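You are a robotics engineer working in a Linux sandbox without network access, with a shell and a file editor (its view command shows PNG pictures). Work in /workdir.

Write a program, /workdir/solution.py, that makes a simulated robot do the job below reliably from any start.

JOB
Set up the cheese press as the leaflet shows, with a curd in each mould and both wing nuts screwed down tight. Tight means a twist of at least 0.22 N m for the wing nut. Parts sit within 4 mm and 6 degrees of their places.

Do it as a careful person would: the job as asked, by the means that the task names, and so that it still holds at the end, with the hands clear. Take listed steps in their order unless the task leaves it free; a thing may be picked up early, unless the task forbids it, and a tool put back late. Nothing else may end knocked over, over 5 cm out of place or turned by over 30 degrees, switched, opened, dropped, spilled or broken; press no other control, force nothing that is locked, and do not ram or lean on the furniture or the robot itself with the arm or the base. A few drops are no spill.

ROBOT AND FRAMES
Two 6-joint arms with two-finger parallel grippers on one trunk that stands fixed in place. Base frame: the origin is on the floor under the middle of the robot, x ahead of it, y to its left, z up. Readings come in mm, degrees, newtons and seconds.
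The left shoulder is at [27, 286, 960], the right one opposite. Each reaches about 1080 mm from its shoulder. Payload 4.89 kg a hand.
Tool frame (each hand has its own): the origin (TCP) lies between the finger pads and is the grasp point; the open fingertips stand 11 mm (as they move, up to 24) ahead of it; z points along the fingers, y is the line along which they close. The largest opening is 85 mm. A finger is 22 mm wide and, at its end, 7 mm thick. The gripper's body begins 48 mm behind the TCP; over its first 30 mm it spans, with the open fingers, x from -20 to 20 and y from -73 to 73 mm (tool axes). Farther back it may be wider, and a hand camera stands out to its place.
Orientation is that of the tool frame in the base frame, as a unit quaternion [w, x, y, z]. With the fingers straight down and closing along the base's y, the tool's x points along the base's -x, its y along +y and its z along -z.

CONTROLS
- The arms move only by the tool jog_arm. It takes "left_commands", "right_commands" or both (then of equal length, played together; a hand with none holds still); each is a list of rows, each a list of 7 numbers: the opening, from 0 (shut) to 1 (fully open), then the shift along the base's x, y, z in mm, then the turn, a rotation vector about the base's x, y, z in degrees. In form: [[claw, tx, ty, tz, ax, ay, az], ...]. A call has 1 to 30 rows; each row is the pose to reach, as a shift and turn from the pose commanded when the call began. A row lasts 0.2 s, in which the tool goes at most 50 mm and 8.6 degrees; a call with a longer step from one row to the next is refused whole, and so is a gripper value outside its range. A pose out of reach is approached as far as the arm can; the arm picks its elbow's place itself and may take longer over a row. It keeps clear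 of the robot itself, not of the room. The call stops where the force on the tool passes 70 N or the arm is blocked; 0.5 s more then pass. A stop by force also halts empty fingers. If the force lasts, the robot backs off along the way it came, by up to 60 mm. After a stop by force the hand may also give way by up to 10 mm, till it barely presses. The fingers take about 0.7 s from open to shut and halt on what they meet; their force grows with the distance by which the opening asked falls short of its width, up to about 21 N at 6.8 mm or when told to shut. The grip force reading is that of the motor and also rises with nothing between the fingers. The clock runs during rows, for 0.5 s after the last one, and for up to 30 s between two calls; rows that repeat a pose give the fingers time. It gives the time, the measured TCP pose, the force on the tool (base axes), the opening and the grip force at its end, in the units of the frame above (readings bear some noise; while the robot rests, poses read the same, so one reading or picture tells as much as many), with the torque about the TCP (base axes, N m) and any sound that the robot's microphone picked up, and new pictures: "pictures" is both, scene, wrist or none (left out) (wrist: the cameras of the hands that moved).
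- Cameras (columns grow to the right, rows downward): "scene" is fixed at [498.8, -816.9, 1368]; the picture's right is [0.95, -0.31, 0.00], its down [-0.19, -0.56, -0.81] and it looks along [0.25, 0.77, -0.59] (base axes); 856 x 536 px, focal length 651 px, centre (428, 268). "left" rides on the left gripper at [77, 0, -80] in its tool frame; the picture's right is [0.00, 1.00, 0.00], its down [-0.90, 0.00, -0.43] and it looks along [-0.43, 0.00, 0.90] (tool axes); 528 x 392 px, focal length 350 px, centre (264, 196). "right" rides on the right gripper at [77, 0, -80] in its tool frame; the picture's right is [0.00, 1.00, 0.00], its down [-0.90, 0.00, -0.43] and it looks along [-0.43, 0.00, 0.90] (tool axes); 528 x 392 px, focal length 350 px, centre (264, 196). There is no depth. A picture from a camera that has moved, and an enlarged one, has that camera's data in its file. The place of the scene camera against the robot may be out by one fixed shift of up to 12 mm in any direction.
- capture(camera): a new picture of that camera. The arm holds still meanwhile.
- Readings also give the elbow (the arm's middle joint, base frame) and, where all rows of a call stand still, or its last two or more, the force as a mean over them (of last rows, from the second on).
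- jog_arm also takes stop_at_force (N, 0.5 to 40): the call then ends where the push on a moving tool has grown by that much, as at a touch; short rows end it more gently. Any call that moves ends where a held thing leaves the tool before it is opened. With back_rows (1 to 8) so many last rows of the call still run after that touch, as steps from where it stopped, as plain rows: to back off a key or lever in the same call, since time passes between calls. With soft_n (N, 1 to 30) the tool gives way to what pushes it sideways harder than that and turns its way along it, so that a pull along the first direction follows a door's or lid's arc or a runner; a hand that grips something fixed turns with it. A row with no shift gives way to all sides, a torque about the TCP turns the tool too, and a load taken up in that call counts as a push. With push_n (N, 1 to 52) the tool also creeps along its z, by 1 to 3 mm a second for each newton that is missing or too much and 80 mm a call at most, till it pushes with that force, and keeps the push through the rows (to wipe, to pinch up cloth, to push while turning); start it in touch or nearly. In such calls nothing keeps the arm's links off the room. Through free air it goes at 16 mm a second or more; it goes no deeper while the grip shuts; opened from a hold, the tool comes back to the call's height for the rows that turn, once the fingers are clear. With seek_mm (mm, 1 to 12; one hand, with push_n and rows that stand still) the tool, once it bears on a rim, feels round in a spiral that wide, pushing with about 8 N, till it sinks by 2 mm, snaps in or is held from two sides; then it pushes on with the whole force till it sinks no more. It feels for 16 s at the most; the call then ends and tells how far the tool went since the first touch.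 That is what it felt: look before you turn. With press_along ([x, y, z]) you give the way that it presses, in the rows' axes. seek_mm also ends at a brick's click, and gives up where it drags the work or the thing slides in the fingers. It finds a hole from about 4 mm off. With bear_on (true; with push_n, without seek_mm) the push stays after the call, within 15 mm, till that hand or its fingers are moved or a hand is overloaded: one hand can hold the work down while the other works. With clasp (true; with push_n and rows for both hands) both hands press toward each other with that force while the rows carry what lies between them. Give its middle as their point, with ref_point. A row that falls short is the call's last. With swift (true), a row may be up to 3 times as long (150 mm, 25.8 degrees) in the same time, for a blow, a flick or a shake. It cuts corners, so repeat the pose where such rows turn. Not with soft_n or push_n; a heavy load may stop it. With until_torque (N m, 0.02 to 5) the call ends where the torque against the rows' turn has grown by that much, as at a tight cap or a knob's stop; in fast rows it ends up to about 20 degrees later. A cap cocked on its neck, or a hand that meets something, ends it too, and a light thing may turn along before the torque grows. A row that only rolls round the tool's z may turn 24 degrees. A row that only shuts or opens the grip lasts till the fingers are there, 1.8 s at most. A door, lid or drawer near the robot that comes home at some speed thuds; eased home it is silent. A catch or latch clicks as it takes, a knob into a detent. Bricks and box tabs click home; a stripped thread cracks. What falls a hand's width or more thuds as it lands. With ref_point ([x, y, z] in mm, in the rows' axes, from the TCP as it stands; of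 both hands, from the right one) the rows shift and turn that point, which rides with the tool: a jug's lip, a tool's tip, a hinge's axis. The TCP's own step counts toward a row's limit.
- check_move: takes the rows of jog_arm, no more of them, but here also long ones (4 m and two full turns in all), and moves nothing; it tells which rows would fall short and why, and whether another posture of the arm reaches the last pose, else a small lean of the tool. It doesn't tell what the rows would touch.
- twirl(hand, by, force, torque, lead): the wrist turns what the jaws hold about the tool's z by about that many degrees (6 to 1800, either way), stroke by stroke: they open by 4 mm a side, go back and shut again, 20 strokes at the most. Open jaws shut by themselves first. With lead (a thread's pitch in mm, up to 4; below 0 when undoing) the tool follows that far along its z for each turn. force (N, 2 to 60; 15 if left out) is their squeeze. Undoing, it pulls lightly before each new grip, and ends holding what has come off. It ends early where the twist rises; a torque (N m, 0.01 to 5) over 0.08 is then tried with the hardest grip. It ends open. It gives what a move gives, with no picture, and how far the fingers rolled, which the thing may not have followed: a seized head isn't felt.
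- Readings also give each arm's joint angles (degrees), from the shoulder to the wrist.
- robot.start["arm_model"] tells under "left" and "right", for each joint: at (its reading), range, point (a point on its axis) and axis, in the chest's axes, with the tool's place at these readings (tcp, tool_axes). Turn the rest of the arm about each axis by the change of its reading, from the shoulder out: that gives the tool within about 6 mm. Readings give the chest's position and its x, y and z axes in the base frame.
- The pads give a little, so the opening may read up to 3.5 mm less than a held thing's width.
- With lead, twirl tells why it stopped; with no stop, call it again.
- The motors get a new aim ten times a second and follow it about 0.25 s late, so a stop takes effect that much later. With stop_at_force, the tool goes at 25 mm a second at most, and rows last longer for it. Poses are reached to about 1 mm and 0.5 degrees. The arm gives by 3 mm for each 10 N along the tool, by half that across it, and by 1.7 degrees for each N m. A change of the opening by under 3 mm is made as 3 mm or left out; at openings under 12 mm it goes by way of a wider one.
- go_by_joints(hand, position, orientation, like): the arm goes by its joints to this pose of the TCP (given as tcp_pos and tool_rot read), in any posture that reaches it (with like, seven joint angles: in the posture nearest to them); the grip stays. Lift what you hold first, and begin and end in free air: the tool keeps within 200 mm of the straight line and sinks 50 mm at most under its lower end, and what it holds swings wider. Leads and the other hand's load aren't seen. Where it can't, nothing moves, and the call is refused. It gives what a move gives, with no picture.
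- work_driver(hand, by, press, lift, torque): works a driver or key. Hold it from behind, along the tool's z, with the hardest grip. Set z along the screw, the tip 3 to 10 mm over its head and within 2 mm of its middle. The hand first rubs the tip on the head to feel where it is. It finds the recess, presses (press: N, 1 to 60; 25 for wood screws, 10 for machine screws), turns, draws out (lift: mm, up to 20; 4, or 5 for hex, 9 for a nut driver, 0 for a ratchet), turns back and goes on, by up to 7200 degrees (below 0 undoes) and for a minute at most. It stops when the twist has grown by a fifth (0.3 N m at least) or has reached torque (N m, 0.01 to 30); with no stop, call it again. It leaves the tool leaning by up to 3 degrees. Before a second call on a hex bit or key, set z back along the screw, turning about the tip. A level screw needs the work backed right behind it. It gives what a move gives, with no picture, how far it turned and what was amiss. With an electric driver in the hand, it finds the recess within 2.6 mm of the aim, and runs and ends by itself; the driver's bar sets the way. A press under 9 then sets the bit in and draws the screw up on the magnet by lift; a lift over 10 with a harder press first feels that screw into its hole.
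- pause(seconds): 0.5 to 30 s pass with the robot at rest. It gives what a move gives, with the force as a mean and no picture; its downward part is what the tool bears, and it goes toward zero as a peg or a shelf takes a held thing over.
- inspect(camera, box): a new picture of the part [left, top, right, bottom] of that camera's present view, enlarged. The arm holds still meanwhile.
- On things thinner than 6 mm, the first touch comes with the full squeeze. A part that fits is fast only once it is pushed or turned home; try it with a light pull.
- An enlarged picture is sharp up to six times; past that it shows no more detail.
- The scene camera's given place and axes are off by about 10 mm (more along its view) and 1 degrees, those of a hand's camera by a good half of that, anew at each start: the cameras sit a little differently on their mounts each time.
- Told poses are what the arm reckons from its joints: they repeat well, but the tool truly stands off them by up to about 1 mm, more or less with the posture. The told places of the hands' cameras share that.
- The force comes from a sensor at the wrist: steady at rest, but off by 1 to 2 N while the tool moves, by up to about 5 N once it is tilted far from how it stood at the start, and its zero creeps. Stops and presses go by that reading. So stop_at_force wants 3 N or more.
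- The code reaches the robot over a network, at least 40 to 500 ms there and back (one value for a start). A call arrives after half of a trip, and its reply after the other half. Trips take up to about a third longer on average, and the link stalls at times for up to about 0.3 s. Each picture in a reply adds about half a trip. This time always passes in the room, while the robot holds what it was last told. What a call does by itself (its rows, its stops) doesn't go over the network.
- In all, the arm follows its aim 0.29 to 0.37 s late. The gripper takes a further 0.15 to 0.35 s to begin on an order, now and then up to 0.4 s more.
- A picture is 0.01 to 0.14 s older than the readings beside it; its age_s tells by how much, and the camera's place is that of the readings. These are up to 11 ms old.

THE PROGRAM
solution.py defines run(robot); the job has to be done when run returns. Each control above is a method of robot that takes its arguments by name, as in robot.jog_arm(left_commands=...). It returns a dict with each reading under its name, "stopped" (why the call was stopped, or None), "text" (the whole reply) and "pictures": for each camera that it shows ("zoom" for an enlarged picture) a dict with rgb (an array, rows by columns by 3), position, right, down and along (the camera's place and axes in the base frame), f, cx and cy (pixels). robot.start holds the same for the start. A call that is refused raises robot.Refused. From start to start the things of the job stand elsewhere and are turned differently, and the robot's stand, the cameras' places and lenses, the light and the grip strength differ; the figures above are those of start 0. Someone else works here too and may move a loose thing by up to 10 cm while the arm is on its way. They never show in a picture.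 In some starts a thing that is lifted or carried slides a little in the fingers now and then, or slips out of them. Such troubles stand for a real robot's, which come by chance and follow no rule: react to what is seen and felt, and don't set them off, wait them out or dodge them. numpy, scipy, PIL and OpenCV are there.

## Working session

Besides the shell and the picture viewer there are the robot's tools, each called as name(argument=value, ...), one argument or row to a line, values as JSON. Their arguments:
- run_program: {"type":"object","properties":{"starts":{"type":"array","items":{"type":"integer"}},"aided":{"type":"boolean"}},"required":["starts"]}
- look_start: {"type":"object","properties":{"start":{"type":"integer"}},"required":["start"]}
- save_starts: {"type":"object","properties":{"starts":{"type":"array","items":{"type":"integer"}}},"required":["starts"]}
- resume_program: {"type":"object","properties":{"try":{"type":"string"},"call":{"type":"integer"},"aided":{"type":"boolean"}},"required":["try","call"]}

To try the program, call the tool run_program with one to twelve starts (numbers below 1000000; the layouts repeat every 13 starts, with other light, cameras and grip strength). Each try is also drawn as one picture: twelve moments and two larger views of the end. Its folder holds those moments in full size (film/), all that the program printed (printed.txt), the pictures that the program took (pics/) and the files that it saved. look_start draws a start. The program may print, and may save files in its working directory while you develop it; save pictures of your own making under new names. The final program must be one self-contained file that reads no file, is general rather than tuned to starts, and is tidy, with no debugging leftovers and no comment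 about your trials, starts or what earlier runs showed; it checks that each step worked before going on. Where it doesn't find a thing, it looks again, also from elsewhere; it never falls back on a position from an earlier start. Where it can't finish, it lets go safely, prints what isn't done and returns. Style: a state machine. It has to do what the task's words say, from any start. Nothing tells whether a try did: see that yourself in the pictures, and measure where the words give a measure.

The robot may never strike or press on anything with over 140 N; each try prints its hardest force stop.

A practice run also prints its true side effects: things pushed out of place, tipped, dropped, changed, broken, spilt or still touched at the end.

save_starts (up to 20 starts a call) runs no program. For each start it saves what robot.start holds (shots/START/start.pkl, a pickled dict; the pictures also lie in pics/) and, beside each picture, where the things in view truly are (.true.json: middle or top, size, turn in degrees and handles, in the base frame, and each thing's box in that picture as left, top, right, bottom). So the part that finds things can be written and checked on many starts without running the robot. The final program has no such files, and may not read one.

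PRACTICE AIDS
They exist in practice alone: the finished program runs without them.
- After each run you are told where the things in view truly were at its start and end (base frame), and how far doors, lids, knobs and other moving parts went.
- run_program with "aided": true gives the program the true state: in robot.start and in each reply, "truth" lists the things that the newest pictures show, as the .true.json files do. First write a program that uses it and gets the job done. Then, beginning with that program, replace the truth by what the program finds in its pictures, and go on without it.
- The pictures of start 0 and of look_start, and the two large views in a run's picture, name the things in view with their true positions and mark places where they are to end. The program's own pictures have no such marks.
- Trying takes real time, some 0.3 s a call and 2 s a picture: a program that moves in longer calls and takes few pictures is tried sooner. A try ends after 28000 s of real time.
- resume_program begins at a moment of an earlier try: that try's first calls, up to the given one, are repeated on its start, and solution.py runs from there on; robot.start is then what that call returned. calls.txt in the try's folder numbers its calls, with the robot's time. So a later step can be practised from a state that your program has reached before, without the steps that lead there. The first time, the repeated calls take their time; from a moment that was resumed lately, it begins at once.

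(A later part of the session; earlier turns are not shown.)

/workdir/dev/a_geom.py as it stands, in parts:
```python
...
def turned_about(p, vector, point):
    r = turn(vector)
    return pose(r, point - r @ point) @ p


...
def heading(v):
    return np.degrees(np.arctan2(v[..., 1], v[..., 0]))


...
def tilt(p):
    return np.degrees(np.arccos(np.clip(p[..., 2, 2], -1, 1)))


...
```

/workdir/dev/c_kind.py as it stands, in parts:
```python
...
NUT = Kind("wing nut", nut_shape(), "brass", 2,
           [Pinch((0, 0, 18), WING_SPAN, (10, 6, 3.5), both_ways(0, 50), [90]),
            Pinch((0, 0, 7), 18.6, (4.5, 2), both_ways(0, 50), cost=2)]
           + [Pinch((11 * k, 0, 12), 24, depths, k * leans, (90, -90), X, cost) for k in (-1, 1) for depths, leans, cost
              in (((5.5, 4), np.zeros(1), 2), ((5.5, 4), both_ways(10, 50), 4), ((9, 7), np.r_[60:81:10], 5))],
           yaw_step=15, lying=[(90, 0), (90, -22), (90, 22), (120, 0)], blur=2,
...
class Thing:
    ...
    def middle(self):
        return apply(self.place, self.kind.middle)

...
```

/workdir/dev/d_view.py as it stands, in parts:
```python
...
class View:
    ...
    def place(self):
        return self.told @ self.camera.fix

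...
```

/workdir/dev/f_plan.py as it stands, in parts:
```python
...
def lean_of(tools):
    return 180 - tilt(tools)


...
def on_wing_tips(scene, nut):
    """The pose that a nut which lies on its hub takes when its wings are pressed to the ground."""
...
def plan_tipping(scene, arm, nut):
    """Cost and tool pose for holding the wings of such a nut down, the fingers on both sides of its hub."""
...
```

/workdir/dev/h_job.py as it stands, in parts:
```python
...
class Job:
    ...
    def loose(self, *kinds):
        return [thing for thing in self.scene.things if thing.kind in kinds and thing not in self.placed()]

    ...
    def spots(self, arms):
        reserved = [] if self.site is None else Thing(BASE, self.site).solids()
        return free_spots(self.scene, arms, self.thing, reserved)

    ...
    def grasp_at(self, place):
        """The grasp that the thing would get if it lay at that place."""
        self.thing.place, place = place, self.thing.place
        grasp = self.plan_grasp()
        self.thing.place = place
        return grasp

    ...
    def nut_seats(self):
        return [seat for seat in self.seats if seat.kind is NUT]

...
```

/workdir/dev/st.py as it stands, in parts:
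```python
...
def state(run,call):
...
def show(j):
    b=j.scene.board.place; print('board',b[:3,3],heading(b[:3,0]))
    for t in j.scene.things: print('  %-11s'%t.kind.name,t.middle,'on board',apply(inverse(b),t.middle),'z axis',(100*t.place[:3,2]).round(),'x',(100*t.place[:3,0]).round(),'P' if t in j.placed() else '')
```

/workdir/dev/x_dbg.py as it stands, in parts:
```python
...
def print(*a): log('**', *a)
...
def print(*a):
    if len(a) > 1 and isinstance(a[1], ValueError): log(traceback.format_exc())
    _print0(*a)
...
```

```bash
cd /workdir/runs/034_start50; ls st | tr '\n' ' '; awk -F'[[ ]' '$2>=265 && $2<=335' log.txt | cut -c1-220
```

```text
119.pkl 143.pkl 162.pkl 181.pkl 207.pkl 226.pkl 244.pkl 269.pkl 285.pkl 301.pkl 317.pkl 333.pkl 34.pkl 349.pkl 365.pkl 381.pkl 397.pkl 413.pkl 429.pkl 445.pkl 461.pkl 477.pkl 493.pkl 509.pkl 525.pkl 541.pkl 557.pkl 573.pkl 589.pkl 59.pkl 605.pkl 621.pkl 637.pkl 653.pkl 669.pkl 80.pkl 99.pkl [268 640s]    fit#105 red bar 0.84/0.85 moved [-0.3  0.6  0.1] 0.9 tilt 0.9 z 162.1 ERR [ 0.5 -0.2 -0.1] tilt 0
[268 640s]    pin#106 red bar 0.83/0.84 moved [-0.3  0.6  0.2] 0.2 tilt 0.0 z 162.2 ERR [ 0.4 -0.2 -0. ] tilt 0
[269 640s]    fit#107 base 0.69/0.70 moved [-1.1  0.6  0. ] 0.0 tilt 0.0 z 0.0 ERR [-0.3  0.8 -0.2] tilt 0
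[269 640s] LOCATE wing nut [ 959.1 -293.   738.2]
[273 652s]    fit#108 wing nut 0.82/0.83 moved [-0.3 -0.7  1. ] 0.7 tilt 89.7 z -2.6 ERR [ 0.8 -0.7  0.2] tilt 89
[273 652s]    pin#109 wing nut 0.82/0.83 moved [-0.3 -0.7  1. ] 0.7 tilt 89.7 z -2.6 ERR [ 0.8 -0.7  0.2] tilt 89
[273 652s] TAKE wing nut [ 958.8 -293.7  739.2]
[273 652s] DRAG wing nut [ 958.8 -293.7  739.2]
[273 652s]    grasp right lean 11 cost 5.2 [ 959.4 -297.6  761.2] 24.0 38.0 3 release lean 8 [ 677.7 -253.4  774.1]
[275 664s]    feel left None [-0.5  0.   0.7]
[276 667s]    feel left 6.7 [0.3 0.2 1.4]
[278 671s] LOOK_NEARBY wing nut [ 976.1 -303.7  739.2]
[285 687s]    search wing nut 1 T 2s [('0.70', [968.0, -280.0, 738.0], 121)]
[285 687s] LOCATE wing nut [ 711.9 -347.   750.8]
[289 697s]    fit#110 wing nut 0.77/0.79 moved [ 1.5 -2.8  0.7] 19.7 tilt 90.0 z 9.7 ERR [0.5 0.2 0.5] tilt 90
[289 697s]    pin#111 wing nut 0.77/0.79 moved [ 1.5 -2.8  0.7] 19.7 tilt 90.0 z 9.7 ERR [0.5 0.2 0.5] tilt 90
[289 697s] TAKE wing nut [ 713.5 -349.8  751.5]
[289 697s]    grasp right lean 1 cost 4.0 [ 708.7 -340.2  773.7] 24.0 38.0 3 release lean 2 [ 689.4 -336.3  774.2]
[289 697s]    grasp right lean 25 cost 3.3 [ 701.3 -353.5  767.7] 42.5 56.5 wing tips release lean 63 [ 702.6 -359.3  765.3]
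[289 697s] TIP_OVER wing nut [ 713.5 -349.8  751.5]
[291 710s]    fit#112 wing nut 0.80/0.82 moved [ 0.3 -0.1  0.4] 1.1 tilt 91.0 z 10.3 ERR [0.8 0.1 0.9] tilt 90
[291 710s]    fit#113 wing nut 0.76/0.78 moved [ 0.1 -0.1 -0. ] 0.7 tilt 90.5 z 9.8 ERR [0.5 0.1 0.5] tilt 90
[293 715s]    feel left None [-0.5  0.6  1.2]
[294 718s]    feel left 1.5 [0.1 0.3 0.2]
[295 720s] LOOK_NEARBY wing nut [ 708.5 -350.1  749.7]
[301 731s]    search wing nut 1 T 2s [('0.72', [709.0, -351.0, 750.0], 121)]
[301 731s] LOCATE wing nut [ 968.3 -279.8  737.9]
[305 741s]    fit#114 wing nut 0.76/0.78 moved [0.2 0.1 0.1] 0.7 tilt 120.1 z 2.1 ERR [ 0.5 -0.8 -0. ] tilt 120
[305 741s]    pin#115 wing nut 0.76/0.78 moved [0.2 0.1 0.1] 0.7 tilt 120.1 z 2.1 ERR [ 0.5 -0.8 -0. ] tilt 120
[305 741s] TAKE wing nut [ 968.5 -279.8  738. ]
[305 741s] DRAG wing nut [ 968.5 -279.8  738. ]
[305 741s]    grasp right lean 10 cost 3.2 [ 984.8 -282.5  754.7] 42.5 56.5 wing tips release lean 40 [ 678.9 -256.3  768.5]
[305 741s]    grasp right lean 10 cost 3.3 [ 986.4 -278.6  754.7] 42.5 56.5 wing tips release lean 40 [ 678.9 -256.3  768.5]
[307 750s]    feel left None [-0.5 -0.4  1.5]
[308 753s]    feel left 7.4 [ 0.  -0.2  2.2]
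[310 757s] LOOK_NEARBY wing nut [ 987.8 -284.9  738. ]
[317 773s]    search wing nut 1 T 2s [('0.71', [969.0, -280.0, 738.0], 120)]
[317 773s] LOCATE wing nut [ 968.6 -279.7  738. ]
[321 782s]    fit#116 wing nut 0.76/0.78 moved [ 0.2  0.2 -0. ] 0.3 tilt 120.1 z 2.1 ERR [ 0.9 -0.5 -0. ] tilt 120
[321 782s]    pin#117 wing nut 0.76/0.78 moved [ 0.2  0.2 -0. ] 0.3 tilt 120.1 z 2.1 ERR [ 0.9 -0.5 -0. ] tilt 120
[321 782s] TAKE wing nut [ 968.9 -279.5  738. ]
[321 782s] DRAG wing nut [ 968.9 -279.5  738. ]
[321 782s]    grasp right lean 10 cost 3.2 [ 985.2 -282.2  754.7] 42.5 56.5 wing tips release lean 40 [ 678.9 -256.3  768.5]
[321 782s]    grasp right lean 10 cost 3.1 [ 982.7 -285.5  754.7] 42.5 56.5 wing tips release lean 40 [ 678.9 -256.3  768.5]
[321 782s]    grasp right lean 10 cost 3.4 [ 986.8 -278.4  754.7] 42.5 56.5 wing tips release lean 40 [ 678.9 -256.3  768.5]
[323 791s]    feel left None [-1.2 -0.3  1.2]
[324 794s]    feel left 7.2 [-0.5  0.2  2.3]
[326 798s] LOOK_NEARBY wing nut [ 988.2 -284.7  738. ]
[333 814s]    search wing nut 1 T 2s [('0.70', [969.0, -280.0, 738.0], 120)]
[333 814s] LOCATE wing nut [ 968.8 -279.6  738.1]
```

```bash
cd /workdir/dev; cat st.py pv.py; cd ../runs/034_start49; grep -E 'grasp|TIP_OVER|STAND_UP|DRAG' log.txt | awk -F'[[ ]' '$2>=336' | cut -c1-200
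```

```text
import sys,time,pickle
exec(''.join(open('/workdir/dev/'+f).read() for f in('a_geom.py','b_shape.py','c_kind.py','d_view.py','e_scene.py','f_plan.py','g_arm.py','h_job.py')))
np.set_printoptions(precision=1, suppress=True, linewidth=200)
def state(run,call):
    class U(pickle.Unpickler):
        def persistent_load(s, k): return globals()[k]
    done = {}
    def back(o):
        if isinstance(o, (list, tuple)): return type(o)(back(x) for x in o)
        if isinstance(o, dict) and '__cls' in o:
            if id(o) not in done:
                done[id(o)] = x = object.__new__(globals()[o['__cls']]); x.__dict__.update({k: back(v) for k, v in o.items() if k != '__cls'})
            return done[id(o)]
        return o
    Camera.stretch=0.0; Camera.mount=MOUNT
    return back(U(open('/workdir/runs/%s/st/%d.pkl' % (run,call), 'rb')).load())
def show(j):
    b=j.scene.board.place; print('board',b[:3,3],heading(b[:3,0]))
    for t in j.scene.things: print('  %-11s'%t.kind.name,t.middle,'on board',apply(inverse(b),t.middle),'z axis',(100*t.place[:3,2]).round(),'x',(100*t.place[:3,0]).round(),'P' if t in j.placed() else '')
exec(open('/workdir/dev/st.py').read())
import json,glob,os
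from PIL import Image
def views_of(run,j,a,b):
    out=[]
    for f in sorted(glob.glob('/workdir/runs/%s/pics/*.json'%run)):
        n,name=os.path.basename(f)[:-5].split('_')
        if not a<=int(n)<=b or name=='scene' or 'true' in f: continue
        d=json.load(open(f)); d['rgb']=np.array(Image.open(f[:-4]+'png').convert('RGB'))
        arm=j.arms[0] if name=='left' else j.arms[1] if name=='right' else None
        if arm is None: arm=j.arms[int(d['position'][1]<0)] if 'camera' not in d else j.arms[d['camera']=='right']
        out.append(View(d,arm.camera,85))
    return out
def first_state(run): return state(run,min(int(f[:-4]) for f in os.listdir('/workdir/runs/%s/st'%run)))
def survey_views(run,j):
    out=[]
    for f in sorted(glob.glob('/workdir/runs/%s/pics/*.json'%run)):
        n,name=os.path.basename(f)[:-5].split('_')
        if int(n)==0 or name=='scene': continue
        if name=='zoom' or len(out)==16: break
        d=json.load(open(f)); d['rgb']=np.array(Image.open(f[:-4]+'png').convert('RGB'))
        out.append(View(d,j.arms[name=='right'].camera,85.3))
    return out
def pic(run,j,call,opening=85):
    calls=[int(l.split()[0]) for l in open('/workdir/runs/%s/calls.txt'%run) if l.split()[-1] in('capture','inspect')]
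    files=[f for f in sorted(glob.glob('/workdir/runs/%s/pics/*.json'%run),key=lambda f:int(os.path.basename(f).split('_')[0])) if not os.path.basename(f).startswith('000') and 'true' not in f]
    f=files[calls.index(call)]; d=json.load(open(f)); d['rgb']=np.array(Image.open(f[:-4]+'png').convert('RGB'))
    return lambda arm: View(d,arm.camera,opening)
def draw(view,shape,place):
    im=view.rgb.copy()
    for u in view.outline(shape,place)[1]: cv2.circle(im,tuple(np.round(u*16).astype(int)),12,(255,0,255),-1,cv2.LINE_AA,4)
    return im
[340 710s]    grasp right lean 1 cost 4.0 [ 730.5 -215.2  773.5] 24.0 38.0 6 release lean 2 [ 726.4 -198.4  774.5]
[340 710s]    grasp right lean 5 cost 1.5 [ 736.1 -201.7  766.3] 42.5 56.5 wing tips release lean 25 [ 775.  -207.4  769.1]
[364 760s]    grasp right lean 1 cost 4.0 [ 726.7 -200.3  773.5] 24.0 38.0 6 release lean 2 [ 726.4 -198.4  774.5]
[387 805s]    grasp right lean 1 cost 4.1 [ 725.7 -196.8  773.9] 24.0 38.0 6 release lean 2 [ 726.4 -198.4  774.5]
[410 850s]    grasp right lean 1 cost 4.0 [ 726.8 -199.5  773.4] 24.0 38.0 6 release lean 2 [ 726.4 -198.4  774.5]
[459 945s]    grasp right lean 1 cost 4.3 [ 725.6 -196.7  773.8] 24.0 38.0 6 release lean 2 [ 726.4 -198.4  774.5]
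[482 990s]    grasp right lean 1 cost 4.1 [ 726.2 -197.1  773.5] 24.0 38.0 6 release lean 2 [ 726.4 -198.4  774.5]
[505 1033s]    grasp right lean 1 cost 4.5 [ 725.9 -195.6  773.6] 24.0 38.0 6 release lean 2 [ 726.4 -198.4  774.5]
[528 1077s]    grasp right lean 1 cost 4.4 [ 725.8 -195.7  773.7] 24.0 38.0 6 release lean 2 [ 726.4 -198.4  774.5]
[577 1172s]    grasp right lean 0 cost 4.0 [ 727.4 -200.7  773.7] 24.0 38.0 6 release lean 2 [ 726.4 -198.4  774.5]
[600 1217s]    grasp right lean 1 cost 4.1 [ 725.9 -197.   773.6] 24.0 38.0 6 release lean 2 [ 726.4 -198.4  774.5]
[620 1260s]    grasp right lean 1 cost 4.5 [ 723.8 -198.8  775.1] 24.0 38.0 6 release lean 2 [ 726.4 -198.5  776. ]
[637 1294s]    grasp right lean 1 cost 4.6 [ 726.9 -198.   775.2] 24.0 38.0 6 release lean 2 [ 726.4 -198.5  776. ]
[637 1294s]    grasp right lean 25 cost 3.3 [ 715.4 -207.7  768. ] 42.5 56.5 wing tips release lean 63 [ 739.6 -221.4  765.7]
[637 1294s] TIP_OVER wing nut [ 728.  -208.1  751.2]
[654 1335s]    grasp right lean 1 cost 4.0 [ 736.4 -301.1  773.8] 24.0 38.0 3 release lean 2 [ 756.5 -288.4  774.5]
[654 1335s]    grasp right lean 25 cost 3.3 [ 751.6 -301.1  768. ] 42.5 56.5 wing tips release lean 63 [ 764.3 -314.4  765.7]
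[654 1335s] TIP_OVER wing nut [ 742.4 -292.4  751.5]
[670 1374s]    grasp right lean 25 cost 3.0 [ 715.3 -206.9  768. ] 42.5 56.5 wing tips release lean 63 [ 739.4 -221.2  765.5]
[676 1389s] STAND_UP wing nut [ 723.1 -205.8  750.4]
[685 1408s]    grasp right lean 0 cost 0.0 [ 734.4 -214.4  772.4] 42.0 56.0 0 release lean 0 [745.1  70.7 954.5]
[704 1444s]    grasp right lean 25 cost 3.2 [ 751.5 -302.8  768. ] 42.5 56.5 wing tips release lean 63 [ 739.6 -266.1  765.6]
[710 1462s] STAND_UP wing nut [ 745.  -298.3  750.2]
[749 1535s]    grasp right lean 25 cost 3.5 [ 719.4 -312.9  768. ] 42.5 56.5 wing tips release lean 63 [ 739.4 -311.4  765.6]
[755 1552s] STAND_UP wing nut [ 722.3 -305.5  750. ]
[794 1626s] DRAG wing nut [ 692.7 -297.8  747.7]
[810 1663s]    grasp right lean 1 cost 5.4 [ 669.8 -291.2  755.9] 24.0 38.0 3 release lean 2 [ 726.3 -287.1  767.8]
[827 1691s]    grasp right lean 1 cost 4.1 [ 728.3 -309.3  773.2] 24.0 38.0 3 release lean 2 [ 729.8 -307.2  774.5]
[827 1691s]    grasp right lean 25 cost 3.3 [ 715.2 -302.4  768. ] 42.5 56.5 wing tips release lean 63 [ 739.7 -311.4  765.7]
[827 1691s] TIP_OVER wing nut [ 727.3 -298.8  750.9]
[845 1731s]    grasp right lean 25 cost 3.4 [ 715.5 -300.3  768. ] 42.5 56.5 wing tips release lean 63 [ 739.5 -311.4  765.5]
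[851 1744s] STAND_UP wing nut [ 723.3 -299.4  750.1]
[860 1763s]    grasp right lean 0 cost 0.0 [ 732.9 -302.9  772.3] 42.0 56.0 0 release lean 0 [ 745.1 -109.1  954.5]
```

View /workdir/runs/034_start49/film.png

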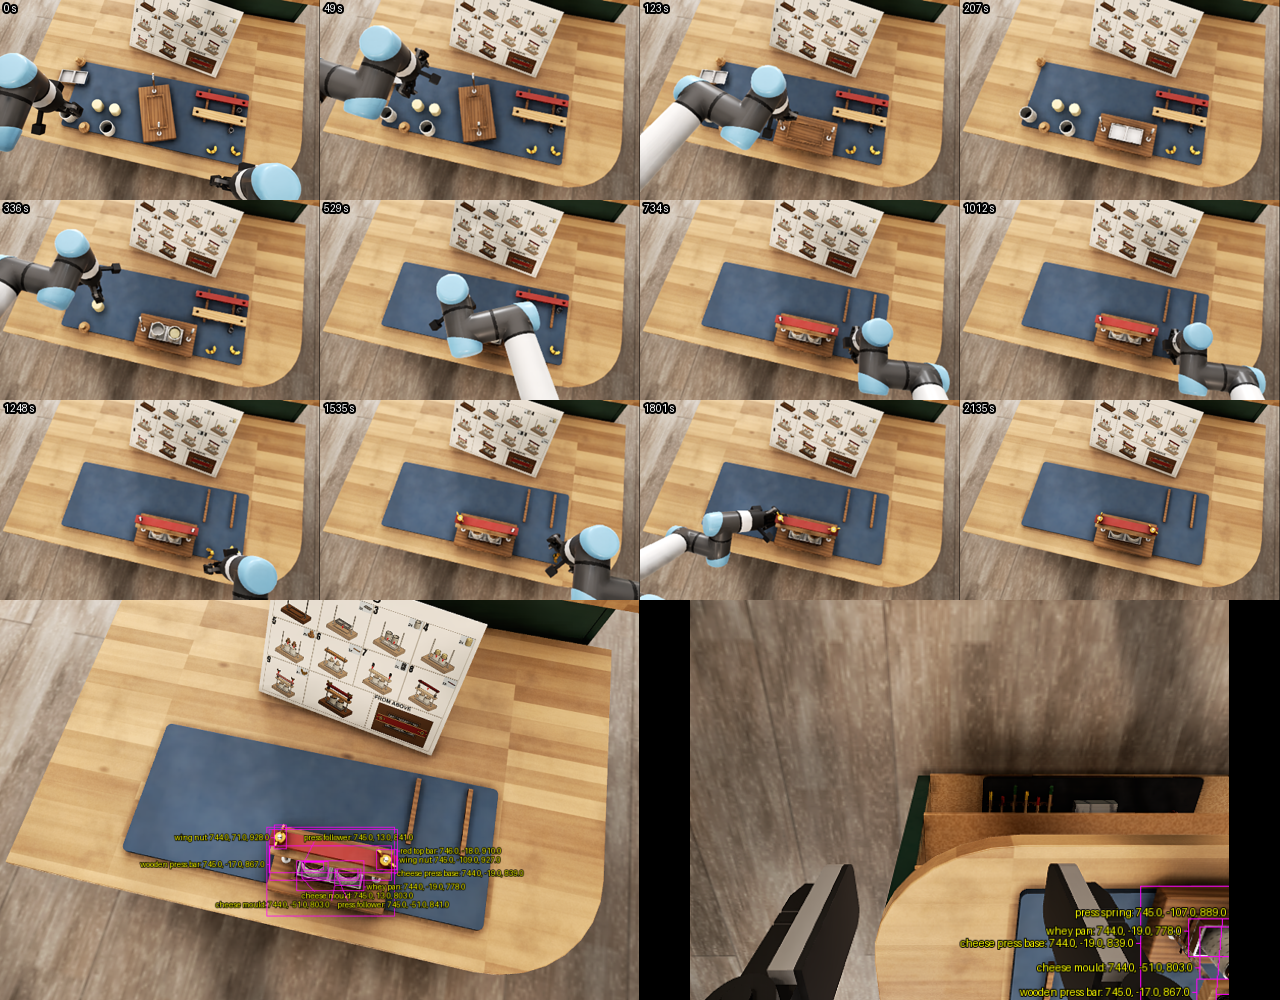

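```bash
cd /workdir/runs/034_start49; awk -F'[[ ]' '$2>=704 && $2<=812' log.txt | grep -v 'pin#' | cut -c1-170
```

```text
[704 1444s]    fit#222 wing nut 0.83/0.85 moved [ 0.1 -0.2  0.2] 1.2 tilt 120.0 z 14.0 ERR [0.  0.7 0.2] tilt 120
[704 1444s] TAKE wing nut [ 745.  -298.3  750.2]
[704 1444s]    grasp right lean 25 cost 3.2 [ 751.5 -302.8  768. ] 42.5 56.5 wing tips release lean 63 [ 739.6 -266.1  765.6]
[706 1453s]    fit#224 wing nut 0.79/0.84 moved [ 0.3 -0.1  0.2] 1.4 tilt 118.8 z 14.0 ERR [0.3 0.6 0.4] tilt 120
[706 1453s]    fit#225 wing nut 0.81/0.84 moved [0. 0. 0.] 0.5 tilt 119.9 z 14.0 ERR [0.  0.7 0.2] tilt 120
[707 1456s]    feel left None [-0.3 -0.1 -0.6]
[708 1458s]    feel left 3.2 [-0.3  0.   0.1]
[710 1462s]    fingers 0 41.9 N 33.5 Tz 0.00 [-0.2  0.2 -0.9]
[710 1462s] STAND_UP wing nut [ 745.  -298.3  750.2]
[711 1466s]    stop: stopped in row 14 (right hand): the held thing left the tool; the commanded pose is now th [0.1, -0.3, -0.5] w 0.0 
[711 1466s] ** Trouble: the right hand did not arrive (stopped in row 14 (right hand): the held thing left the tool; the commanded pose is now the measured one)
[711 1466s] RECOVER wing nut [ 745.  -298.3  750.2]
[712 1467s]    fingers 56 56.3 N 0.0 Tz -0.03 [ 0.   0.  -0.8]
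[713 1468s] REVIEW wing nut [ 738.4 -281.2  812.7]
[745 1521s]    search base 1  6s []
[745 1521s]    fit#226 base 0.75/0.76 moved [-0.2  0.3 -0. ] 0.2 tilt 0.0 z -0.0 ERR [0.3 0.  0.1] tilt 0
[745 1521s]    search wing nut 1  1s [('0.72', [722.0, -305.0, 750.0], 120)]
[745 1521s] LOCATE wing nut [ 722.2 -305.2  750.1]
[749 1535s]    fit#227 wing nut 0.84/0.87 moved [ 0.  -0.2  0. ] 0.4 tilt 120.0 z 14.0 ERR [0.2 0.5 0.1] tilt 120
[749 1535s] TAKE wing nut [ 722.2 -305.5  750.1]
[749 1535s]    grasp right lean 25 cost 3.5 [ 719.4 -312.9  768. ] 42.5 56.5 wing tips release lean 63 [ 739.4 -311.4  765.6]
[751 1542s]    fit#229 wing nut 0.79/0.85 moved [-0.1 -0.6  0.1] 2.0 tilt 118.1 z 13.7 ERR [ 0.1 -0.1  0.2] tilt 120
[751 1542s]    fit#230 wing nut 0.81/0.85 moved [ 0.  -0.  -0.1] 0.3 tilt 119.7 z 13.8 ERR [ 0.3  0.5 -0. ] tilt 120
[752 1546s]    feel left None [-0.1  0.1 -0.1]
[753 1548s]    feel left 2.9 [0.  0.3 0.5]
[755 1552s]    fingers 0 41.9 N 33.3 Tz -0.04 [-0.4  0.4 -0.7]
[755 1552s] STAND_UP wing nut [ 722.3 -305.5  750. ]
[756 1555s]    stop: stopped in row 12 (right hand): the held thing left the tool; the commanded pose is now th [0.2, 0.3, -0.8] w 0.0 
[756 1555s] ** Trouble: the right hand did not arrive (stopped in row 12 (right hand): the held thing left the tool; the commanded pose is now the measured one)
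[756 1555s] RECOVER wing nut [ 722.3 -305.5  750. ]
[757 1556s]    fingers 56 56.8 N 0.0 Tz -0.04 [-0.1  0.3 -0.6]
[758 1558s] REVIEW wing nut [ 723.4 -302.3  811.5]
[790 1611s]    search base 1  6s []
[790 1611s]    fit#231 base 0.76/0.76 moved [ 0.  -0.1  0. ] 0.0 tilt 0.0 z -0.0 ERR [ 0.3 -0.1  0.1] tilt 0
[790 1611s]    search wing nut 1  1s [('0.50', [692.0, -298.0, 749.0], 124)]
[790 1611s] LOCATE wing nut [ 691.7 -298.2  748.9]
[794 1626s]    fit#232 wing nut 0.80/0.81 moved [ 1.   0.4 -1.2] 21.5 tilt 136.8 z 14.3 ERR [0.7 0.2 0.7] tilt 137
[794 1626s] TAKE wing nut [ 692.7 -297.8  747.7]
[794 1626s] DRAG wing nut [ 692.7 -297.8  747.7]
[796 1633s]    feel left None [ 0.  -0.1 -0.4]
[797 1636s]    feel left 6.5 [-0.2  0.2  0.4]
[799 1641s] LOOK_NEARBY wing nut [ 657.7 -297.8  747.7]
[806 1656s]    search wing nut 1 T 1s [('0.72', [680.0, -293.0, 739.0], 90)]
[806 1656s] LOCATE wing nut [ 679.6 -293.4  739.3]
[810 1663s]    fit#234 wing nut 0.76/0.87 moved [0.1 0.1 0.1] 0.4 tilt 90.2 z -2.7 ERR [0.8 0.7 0.4] tilt 90
[810 1663s] TAKE wing nut [ 679.8 -293.3  739.4]
[810 1663s]    grasp right lean 1 cost 5.4 [ 669.8 -291.2  755.9] 24.0 38.0 3 release lean 2 [ 726.3 -287.1  767.8]
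[812 1666s]    fit#236 wing nut 0.85/0.90 moved [ 0.1 -0.1  0.1] 0.4 tilt 90.4 z -2.5 ERR [0.9 0.6 0.5] tilt 90
[812 1666s]    fit#237 wing nut 0.79/0.87 moved [ 0. -0.  0.] 0.2 tilt 90.1 z -2.7 ERR [0.8 0.6 0.4] tilt 90
```

```bash
cd /workdir/dev; cat > t14.py <<'E'
exec(open('/workdir/dev/pv.py').read())
j=state('034_start49',360); show(j)
nut=min(j.loose(NUT),key=lambda t:abs(t.middle[1]+207)); j.thing=nut; j.seat=j.nut_seats()[0]; j.site=None
print(tilt(nut.place), nut.place[2,0], [plan_tipping(j.scene,a,nut)[0] for a in j.arms])
t0=time.time()
g=j.grasp_at(on_wing_tips(j.scene,nut)); print(g.rights_it, lean_of(g.tool), lean_of(g.release), time.time()-t0)
for yaw in range(0,360,30):
    p=turned_about(nut.place,yaw*Z,nut.middle); old=nut.place; nut.place=p
    w=on_wing_tips(j.scene,nut); c=plan_tipping(j.scene,j.arms[1],nut)[0]
    g=j.grasp_at(w); nut.place=old
    print(yaw, round(heading(p[:3,2])), '%.1f'%c, g and (g.rights_it, round(lean_of(g.tool)), round(lean_of(g.release)), round(g.cost,1)))
print(j.spots([j.arms[1]]))
E
OMP_NUM_THREADS=1 python3 t14.py
```

```text
board [845.   40.2 730.1] -89.92677956411222
  base        [745.1 -19.3 839.1] on board [  59.4 -100.   109. ] z axis [  0.  -0. 100.] x [   0. -100.   -0.] 
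  leaflet     [1156.7   26.8  862.1] on board [ 13.8 311.7 132. ] z axis [  0.   0. 100.] x [   0. -100.    0.] 
  wooden bar  [745.4 -18.4 867.1] on board [ 58.5 -99.7 137. ] z axis [ -0.  -0. 100.] x [   0. -100.   -0.] P
  pan         [744.5 -19.6 778.2] on board [  59.7 -100.5   48.1] z axis [  0.   0. 100.] x [  0. 100.  -0.] P
  mould       [745.4  12.4 802.8] on board [ 27.7 -99.6  72.7] z axis [  0.  -0. 100.] x [-50. -87.  -0.] P
  mould       [744.9 -51.9 802.8] on board [  92.  -100.2   72.7] z axis [  0.  -0. 100.] x [100.   0.  -0.] P
  curd        [744.6 -52.1 798.1] on board [  92.2 -100.5   68. ] z axis [  0.  -0. 100.] x [ 87. -50.  -0.] P
  curd        [746.5  13.2 798.1] on board [ 26.9 -98.5  68. ] z axis [  0.  -0. 100.] x [  -0. -100.   -0.] P
  spring      [744.9  68.7 888.5] on board [ -28.6 -100.   158.4] z axis [  0.  -0. 100.] x [ 71. -71.  -0.] P
  spring      [ 745.5 -108.   888.4] on board [148.1 -99.7 158.3] z axis [  0.  -0. 100.] x [-71.  71.   0.] P
  follower    [745.  -51.5 840.7] on board [  91.6 -100.1  110.6] z axis [  0.  -0. 100.] x [-87. -50.  -0.] P
  follower    [745.8  12.4 840.7] on board [ 27.7 -99.3 110.6] z axis [  0.  -0. 100.] x [ 71. -71.  -0.] P
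  red bar     [745.4 -19.5 910.1] on board [ 59.6 -99.6 180. ] z axis [ -0.   0. 100.] x [ -0. 100.   0.] P
  wing nut    [ 742.4 -292.4  750.7] on board [ 332.5 -103.    20.6] z axis [ 83. -56.   1.] x [ 53.  78. -34.] 
  wing nut    [ 721.6 -209.1  750.9] on board [ 249.1 -123.7   20.8] z axis [-85.  53.   2.] x [-50. -79. -34.] 
89.09853780918772 -0.3420517628148277 [np.float64(inf), np.float64(inf)]
True 39.99999999999997 63.999999999999986 1.8469231128692627
0 148 inf (np.True_, 40, 64, np.float64(5.2))
30 178 0.1 (np.True_, 25, 63, np.float64(3.3))
60 -152 inf (np.True_, 25, 63, np.float64(3.3))
90 -122 inf (np.True_, 25, 63, np.float64(3.3))
120 -92 inf (np.True_, 25, 63, np.float64(3.3))
150 -62 0.1 (np.True_, 25, 63, np.float64(3.3))
180 -32 0.1 (np.True_, 25, 63, np.float64(3.3))
210 -2 0.1 (np.True_, 35, 53, np.float64(4.9))
240 28 0.1 (np.False_, 5, 25, np.float64(1.2))
270 58 0.1 (np.False_, 5, 25, np.float64(1.2))
300 88 0.1 (np.False_, 0, 30, np.float64(1.0))
330 118 inf (np.False_, 5, 25, np.float64(1.2))
[(array([ 728.2, -207.8,  742.1]), np.float64(1.405171486757945)), (array([ 773.2, -207.7,  742.1]), np.float64(1.6453614853819438)), (array([ 818.2, -207.7,  742.1]), np.float64(3.7345902668655726)), (array([ 788.2, -252.7,  742.1]), np.float64(4.038562882817453)), (array([ 863. , -102.6,  742.1]), np.float64(4.068167010559664)), (array([ 863.2, -207.6,  742.1]), np.float64(4.145946614808695))]
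```

```bash
cd /workdir/runs; ls | sed 's/_start.*//' | uniq -c | tail -8 | tr '\n' ' '; echo; for d in 02[6-9]_* 03*_*; do [ -f $d/log.txt ] || continue; awk -v d=$d '/grasp .*wing tips/{g=$0} /fingers 0/{w=$5} /STAND_UP/{s=1; gg=g; ww=w; t0=$2; next} s==1{ if ($0 ~ /stop:/) r="DROP " $7 " " $8; else r="ok"; split(gg,a,"lean "); print d, "lean", substr(a[2],1,3), substr(a[3],1,3), "w", ww, t0, $2, r; s=0}' $d/log.txt; done
```

```text
     12 024       1 025      11 026       1 028      12 029       1 031       6 032      10 034 
026_start27 lean 40  64  w 42.2 862s] 870s] ok
026_start27 lean 25  63  w 42.2 931s] 938s] ok
026_start28 lean 25  63  w 42.0 654s] 662s] ok
026_start28 lean 25  63  w 42.0 719s] 726s] ok
026_start29 lean 40  64  w 42.0 952s] 960s] ok
026_start29 lean 40  64  w 42.0 1030s] 1038s] ok
026_start30 lean 25  63  w 41.9 772s] 785s] ok
026_start30 lean 25  63  w 41.9 852s] 859s] ok
026_start31 lean 25  63  w 42.2 706s] 714s] ok
026_start33 lean 30  58  w 42.0 1222s] 1225s] DROP 13 (right
026_start33 lean 25  63  w 42.0 1418s] 1426s] ok
026_start36 lean 25  63  w 42.0 708s] 716s] ok
026_start36 lean 25  63  w 42.0 897s] 908s] ok
028_start26 lean 35  61  w 42.0 1156s] 1163s] ok
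028_start26 lean 40  48  w 42.0 1231s] 1239s] ok
029_start32 lean 25  63  w 42.0 937s] 947s] ok
029_start34 lean 25  63  w 42.0 791s] 798s] ok
029_start34 lean 25  63  w 42.0 863s] 869s] ok
029_start36 lean 25  63  w 42.0 815s] 822s] ok
029_start36 lean 25  63  w 42.0 894s] 904s] ok
029_start37 lean 25  64  w 42.0 925s] 932s] ok
029_start37 lean 40  65  w 42.0 999s] 1007s] ok
029_start38 lean 25  63  w 42.1 906s] 917s] ok
029_start39 lean 40  65  w 41.9 860s] 867s] ok
029_start39 lean 40  48  w 41.9 939s] 948s] ok
029_start40 lean 40  64  w 42.0 1070s] 1071s] DROP 5 (right
029_start40 lean 25  63  w 42.0 1197s] 1204s] ok
029_start40 lean 25  63  w 42.0 1274s] 1282s] ok
029_start41 lean 40  65  w 42.0 874s] 882s] ok
029_start41 lean 25  63  w 42.0 956s] 964s] ok
029_start42 lean 25  64  w 42.2 827s] 833s] ok
029_start42 lean 25  63  w 42.2 904s] 911s] ok
029_start42 lean 25  63  w 42.2 1130s] 1137s] ok
029_start43 lean 25  63  w 42.2 955s] 969s] ok
029_start43 lean 25  64  w 42.2 1049s] 1057s] ok
029_start44 lean 25  64  w 41.9 1345s] 1353s] ok
029_start48 lean 0 c 31  w 42.0 1055s] 1066s] ok
029_start48 lean 0 c 31  w 42.0 1104s] 1111s] ok
029_start48 lean 30  58  w 42.0 1208s] 1216s] ok
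029_start48 lean 35  53  w 42.0 1321s] 1328s] ok
032_start29 lean 25  64  w 42.0 896s] 902s] ok
032_start41 lean 40  65  w 42.0 839s] 847s] ok
032_start41 lean 40  65  w 42.0 974s] 981s] ok
032_start41 lean 35  64  w 42.0 1060s] 1067s] ok
032_start44 lean 25  63  w 41.9 1186s] 1194s] ok
032_start44 lean 25  63  w 41.9 1275s] 1283s] ok
032_start45 lean 40  57  w 41.9 1244s] 1252s] ok
032_start45 lean 25  63  w 41.9 1335s] 1346s] ok
032_start46 lean 40  65  w 42.0 936s] 944s] ok
032_start46 lean 25  63  w 42.0 1015s] 1023s] ok
032_start48 lean 25  6 [ w 42.0 901s] 910s] ok
032_start48 lean 40  49  w 42.0 979s] 989s] ok
032_start48 lean 5 c 25  w 42.0 1057s] 1067s] ok
032_start48 lean 40  65  w 42.0 1140s] 1148s] ok
034_start47 lean 25  63  w 42.0 863s] 870s] ok
034_start47 lean 25  64  w 42.0 935s] 942s] ok
034_start49 lean 25  63  w 41.9 1389s] 1396s] ok
034_start49 lean 25  63  w 41.9 1462s] 1466s] DROP 14 (right
034_start49 lean 25  63  w 41.9 1552s] 1555s] DROP 12 (right
034_start49 lean 25  63  w 41.9 1744s] 1751s] ok
034_start51 lean 25  63  w 42.0 1058s] 1066s] ok
034_start51 lean 25  64  w 42.0 1148s] 1160s] ok
034_start52 lean 25  63  w 42.0 817s] 824s] ok
034_start52 lean 40  48  w 42.0 895s] 903s] ok
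034_start53 lean 25  63  w 42.0 830s] 838s] ok
034_start53 lean 40  65  w 42.0 903s] 910s] ok
034_start54 lean 25  64  w 42.1 748s] 754s] ok
034_start55 lean 30  64  w 42.1 851s] 858s] ok
034_start56 lean 25  63  w 42.2 837s] 851s] ok
034_start56 lean 25  63  w 42.2 922s] 929s] ok
034_start57 lean 25  63  w 42.1 1029s] 1038s] ok
```

```bash
cd /workdir/dev; mkdir -p bak34; cp [a-h]_*.py x_dbg.py bak34/; grep -n "def ground" -A12 e_scene.py; grep -n "def obstacles" -A12 e_scene.py; grep -n "def hand_balls" -A25 b_shape.py; grep -n "BOARD_HALF" b_shape.py | head -3; cat ed.py
```

```text
101:    def ground(self, points, leave_out=None):
102-        """The height of the table, the board or the base under each point."""
103-        heights = self.table + BOARD_THICKNESS * within(self.board.place, BOARD_HALF - 1, points)
104-        for base in self.all(BASE):
105-            if base is not leave_out:
106-                heights = np.where(within(base.place, BASE_HALF, points), base.place[2, 3] + BASE_TOP, heights)
107-        return heights
108-
109-    def off_table(self, points):
110-        return apply(inverse(self.board.place), points)[..., 1] < self.front + 12
111-
112-    def gap(self, kind, place, shifts=NO_SHIFT, leave_out=None):
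113-        """How far a thing hovers over the ground, for each shift."""
95:    def obstacles(self, leave_out=()):
96-        """All that a hand has to keep clear of."""
97-        table = block((-2000, 2000), (-2000, 2000), (-500, 0))
98-        slab = block(*np.outer(BOARD_HALF, (-1, 1)), (0, BOARD_THICKNESS))
99-        return [solid.moved(self.board.place) for solid in (table, slab)] + self.board.solids() + self.solids(leave_out)
100-
101-    def ground(self, points, leave_out=None):
102-        """The height of the table, the board or the base under each point."""
103-        heights = self.table + BOARD_THICKNESS * within(self.board.place, BOARD_HALF - 1, points)
104-        for base in self.all(BASE):
105-            if base is not leave_out:
106-                heights = np.where(within(base.place, BASE_HALF, points), base.place[2, 3] + BASE_TOP, heights)
107-        return heights
324:def hand_balls(opening, width=None):
325-    """Balls (x, y, z, radius) that cover the hand in the tool frame, down to where its tips shut on width."""
326-    tip, gap, side = pad_tip(opening if width is None else width), opening / 2, 44 + opening / 8
327-    finger = [(x, gap + 3.75, tip - z, 4.5) for x in (-7.3, -2.4, 2.4, 7.3) for z in (3.75, 10, 17, 25, 34)]
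328-    finger += [(x, gap + y, tip, 0.8) for x in (-11, 11) for y in (0, 7.5)]
329-    finger += [(x, gap + 8, tip - z, 7) for x in (-3, 3) for z in (13, 23, 33)]
330-    finger += [(x, gap + y, tip - 50, 15) for x in (-5, 5) for y in (8, 20)]
331-    finger += [(0, y, z, 25) for y in (side / 3, side * 2 / 3, side) for z in (-68, -90)]
332-    body = [(0, 0, -68, 23)] + [(0, 0, z, 44) for z in (-130, -160, -195)]
333-    body += [(x, 0, z, 20) for x, z in ((80, -90), (96, -97), (92, -108), (70, -112), (52, -124))]
334-    body += [(-47, 0, z, 20) for z in (-100, -116)]
335-    return np.array(finger + [(x, -y, z, r) for x, y, z, r in finger] + body, float)
336-
337-
338-def swept_hand(opening):
339-    """The same with the space between the fingers filled, as they may open or shut on the way."""
340-    between = grid([0], np.linspace(-opening / 2, opening / 2, 7), [pad_tip(0) - 10, pad_tip(0) - 30])
341-    return np.vstack([hand_balls(opening), np.c_[between, np.full(len(between), 11.0)]])
154:BOARD_HALF = np.array([370.0, 150.0])
def sub(f, old, new):
    s=open('/workdir/dev/'+f).read()
    assert s.count(old)==1,(f,s.count(old),old[:60])
    open('/workdir/dev/'+f,'w').write(s.replace(old,new))
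```

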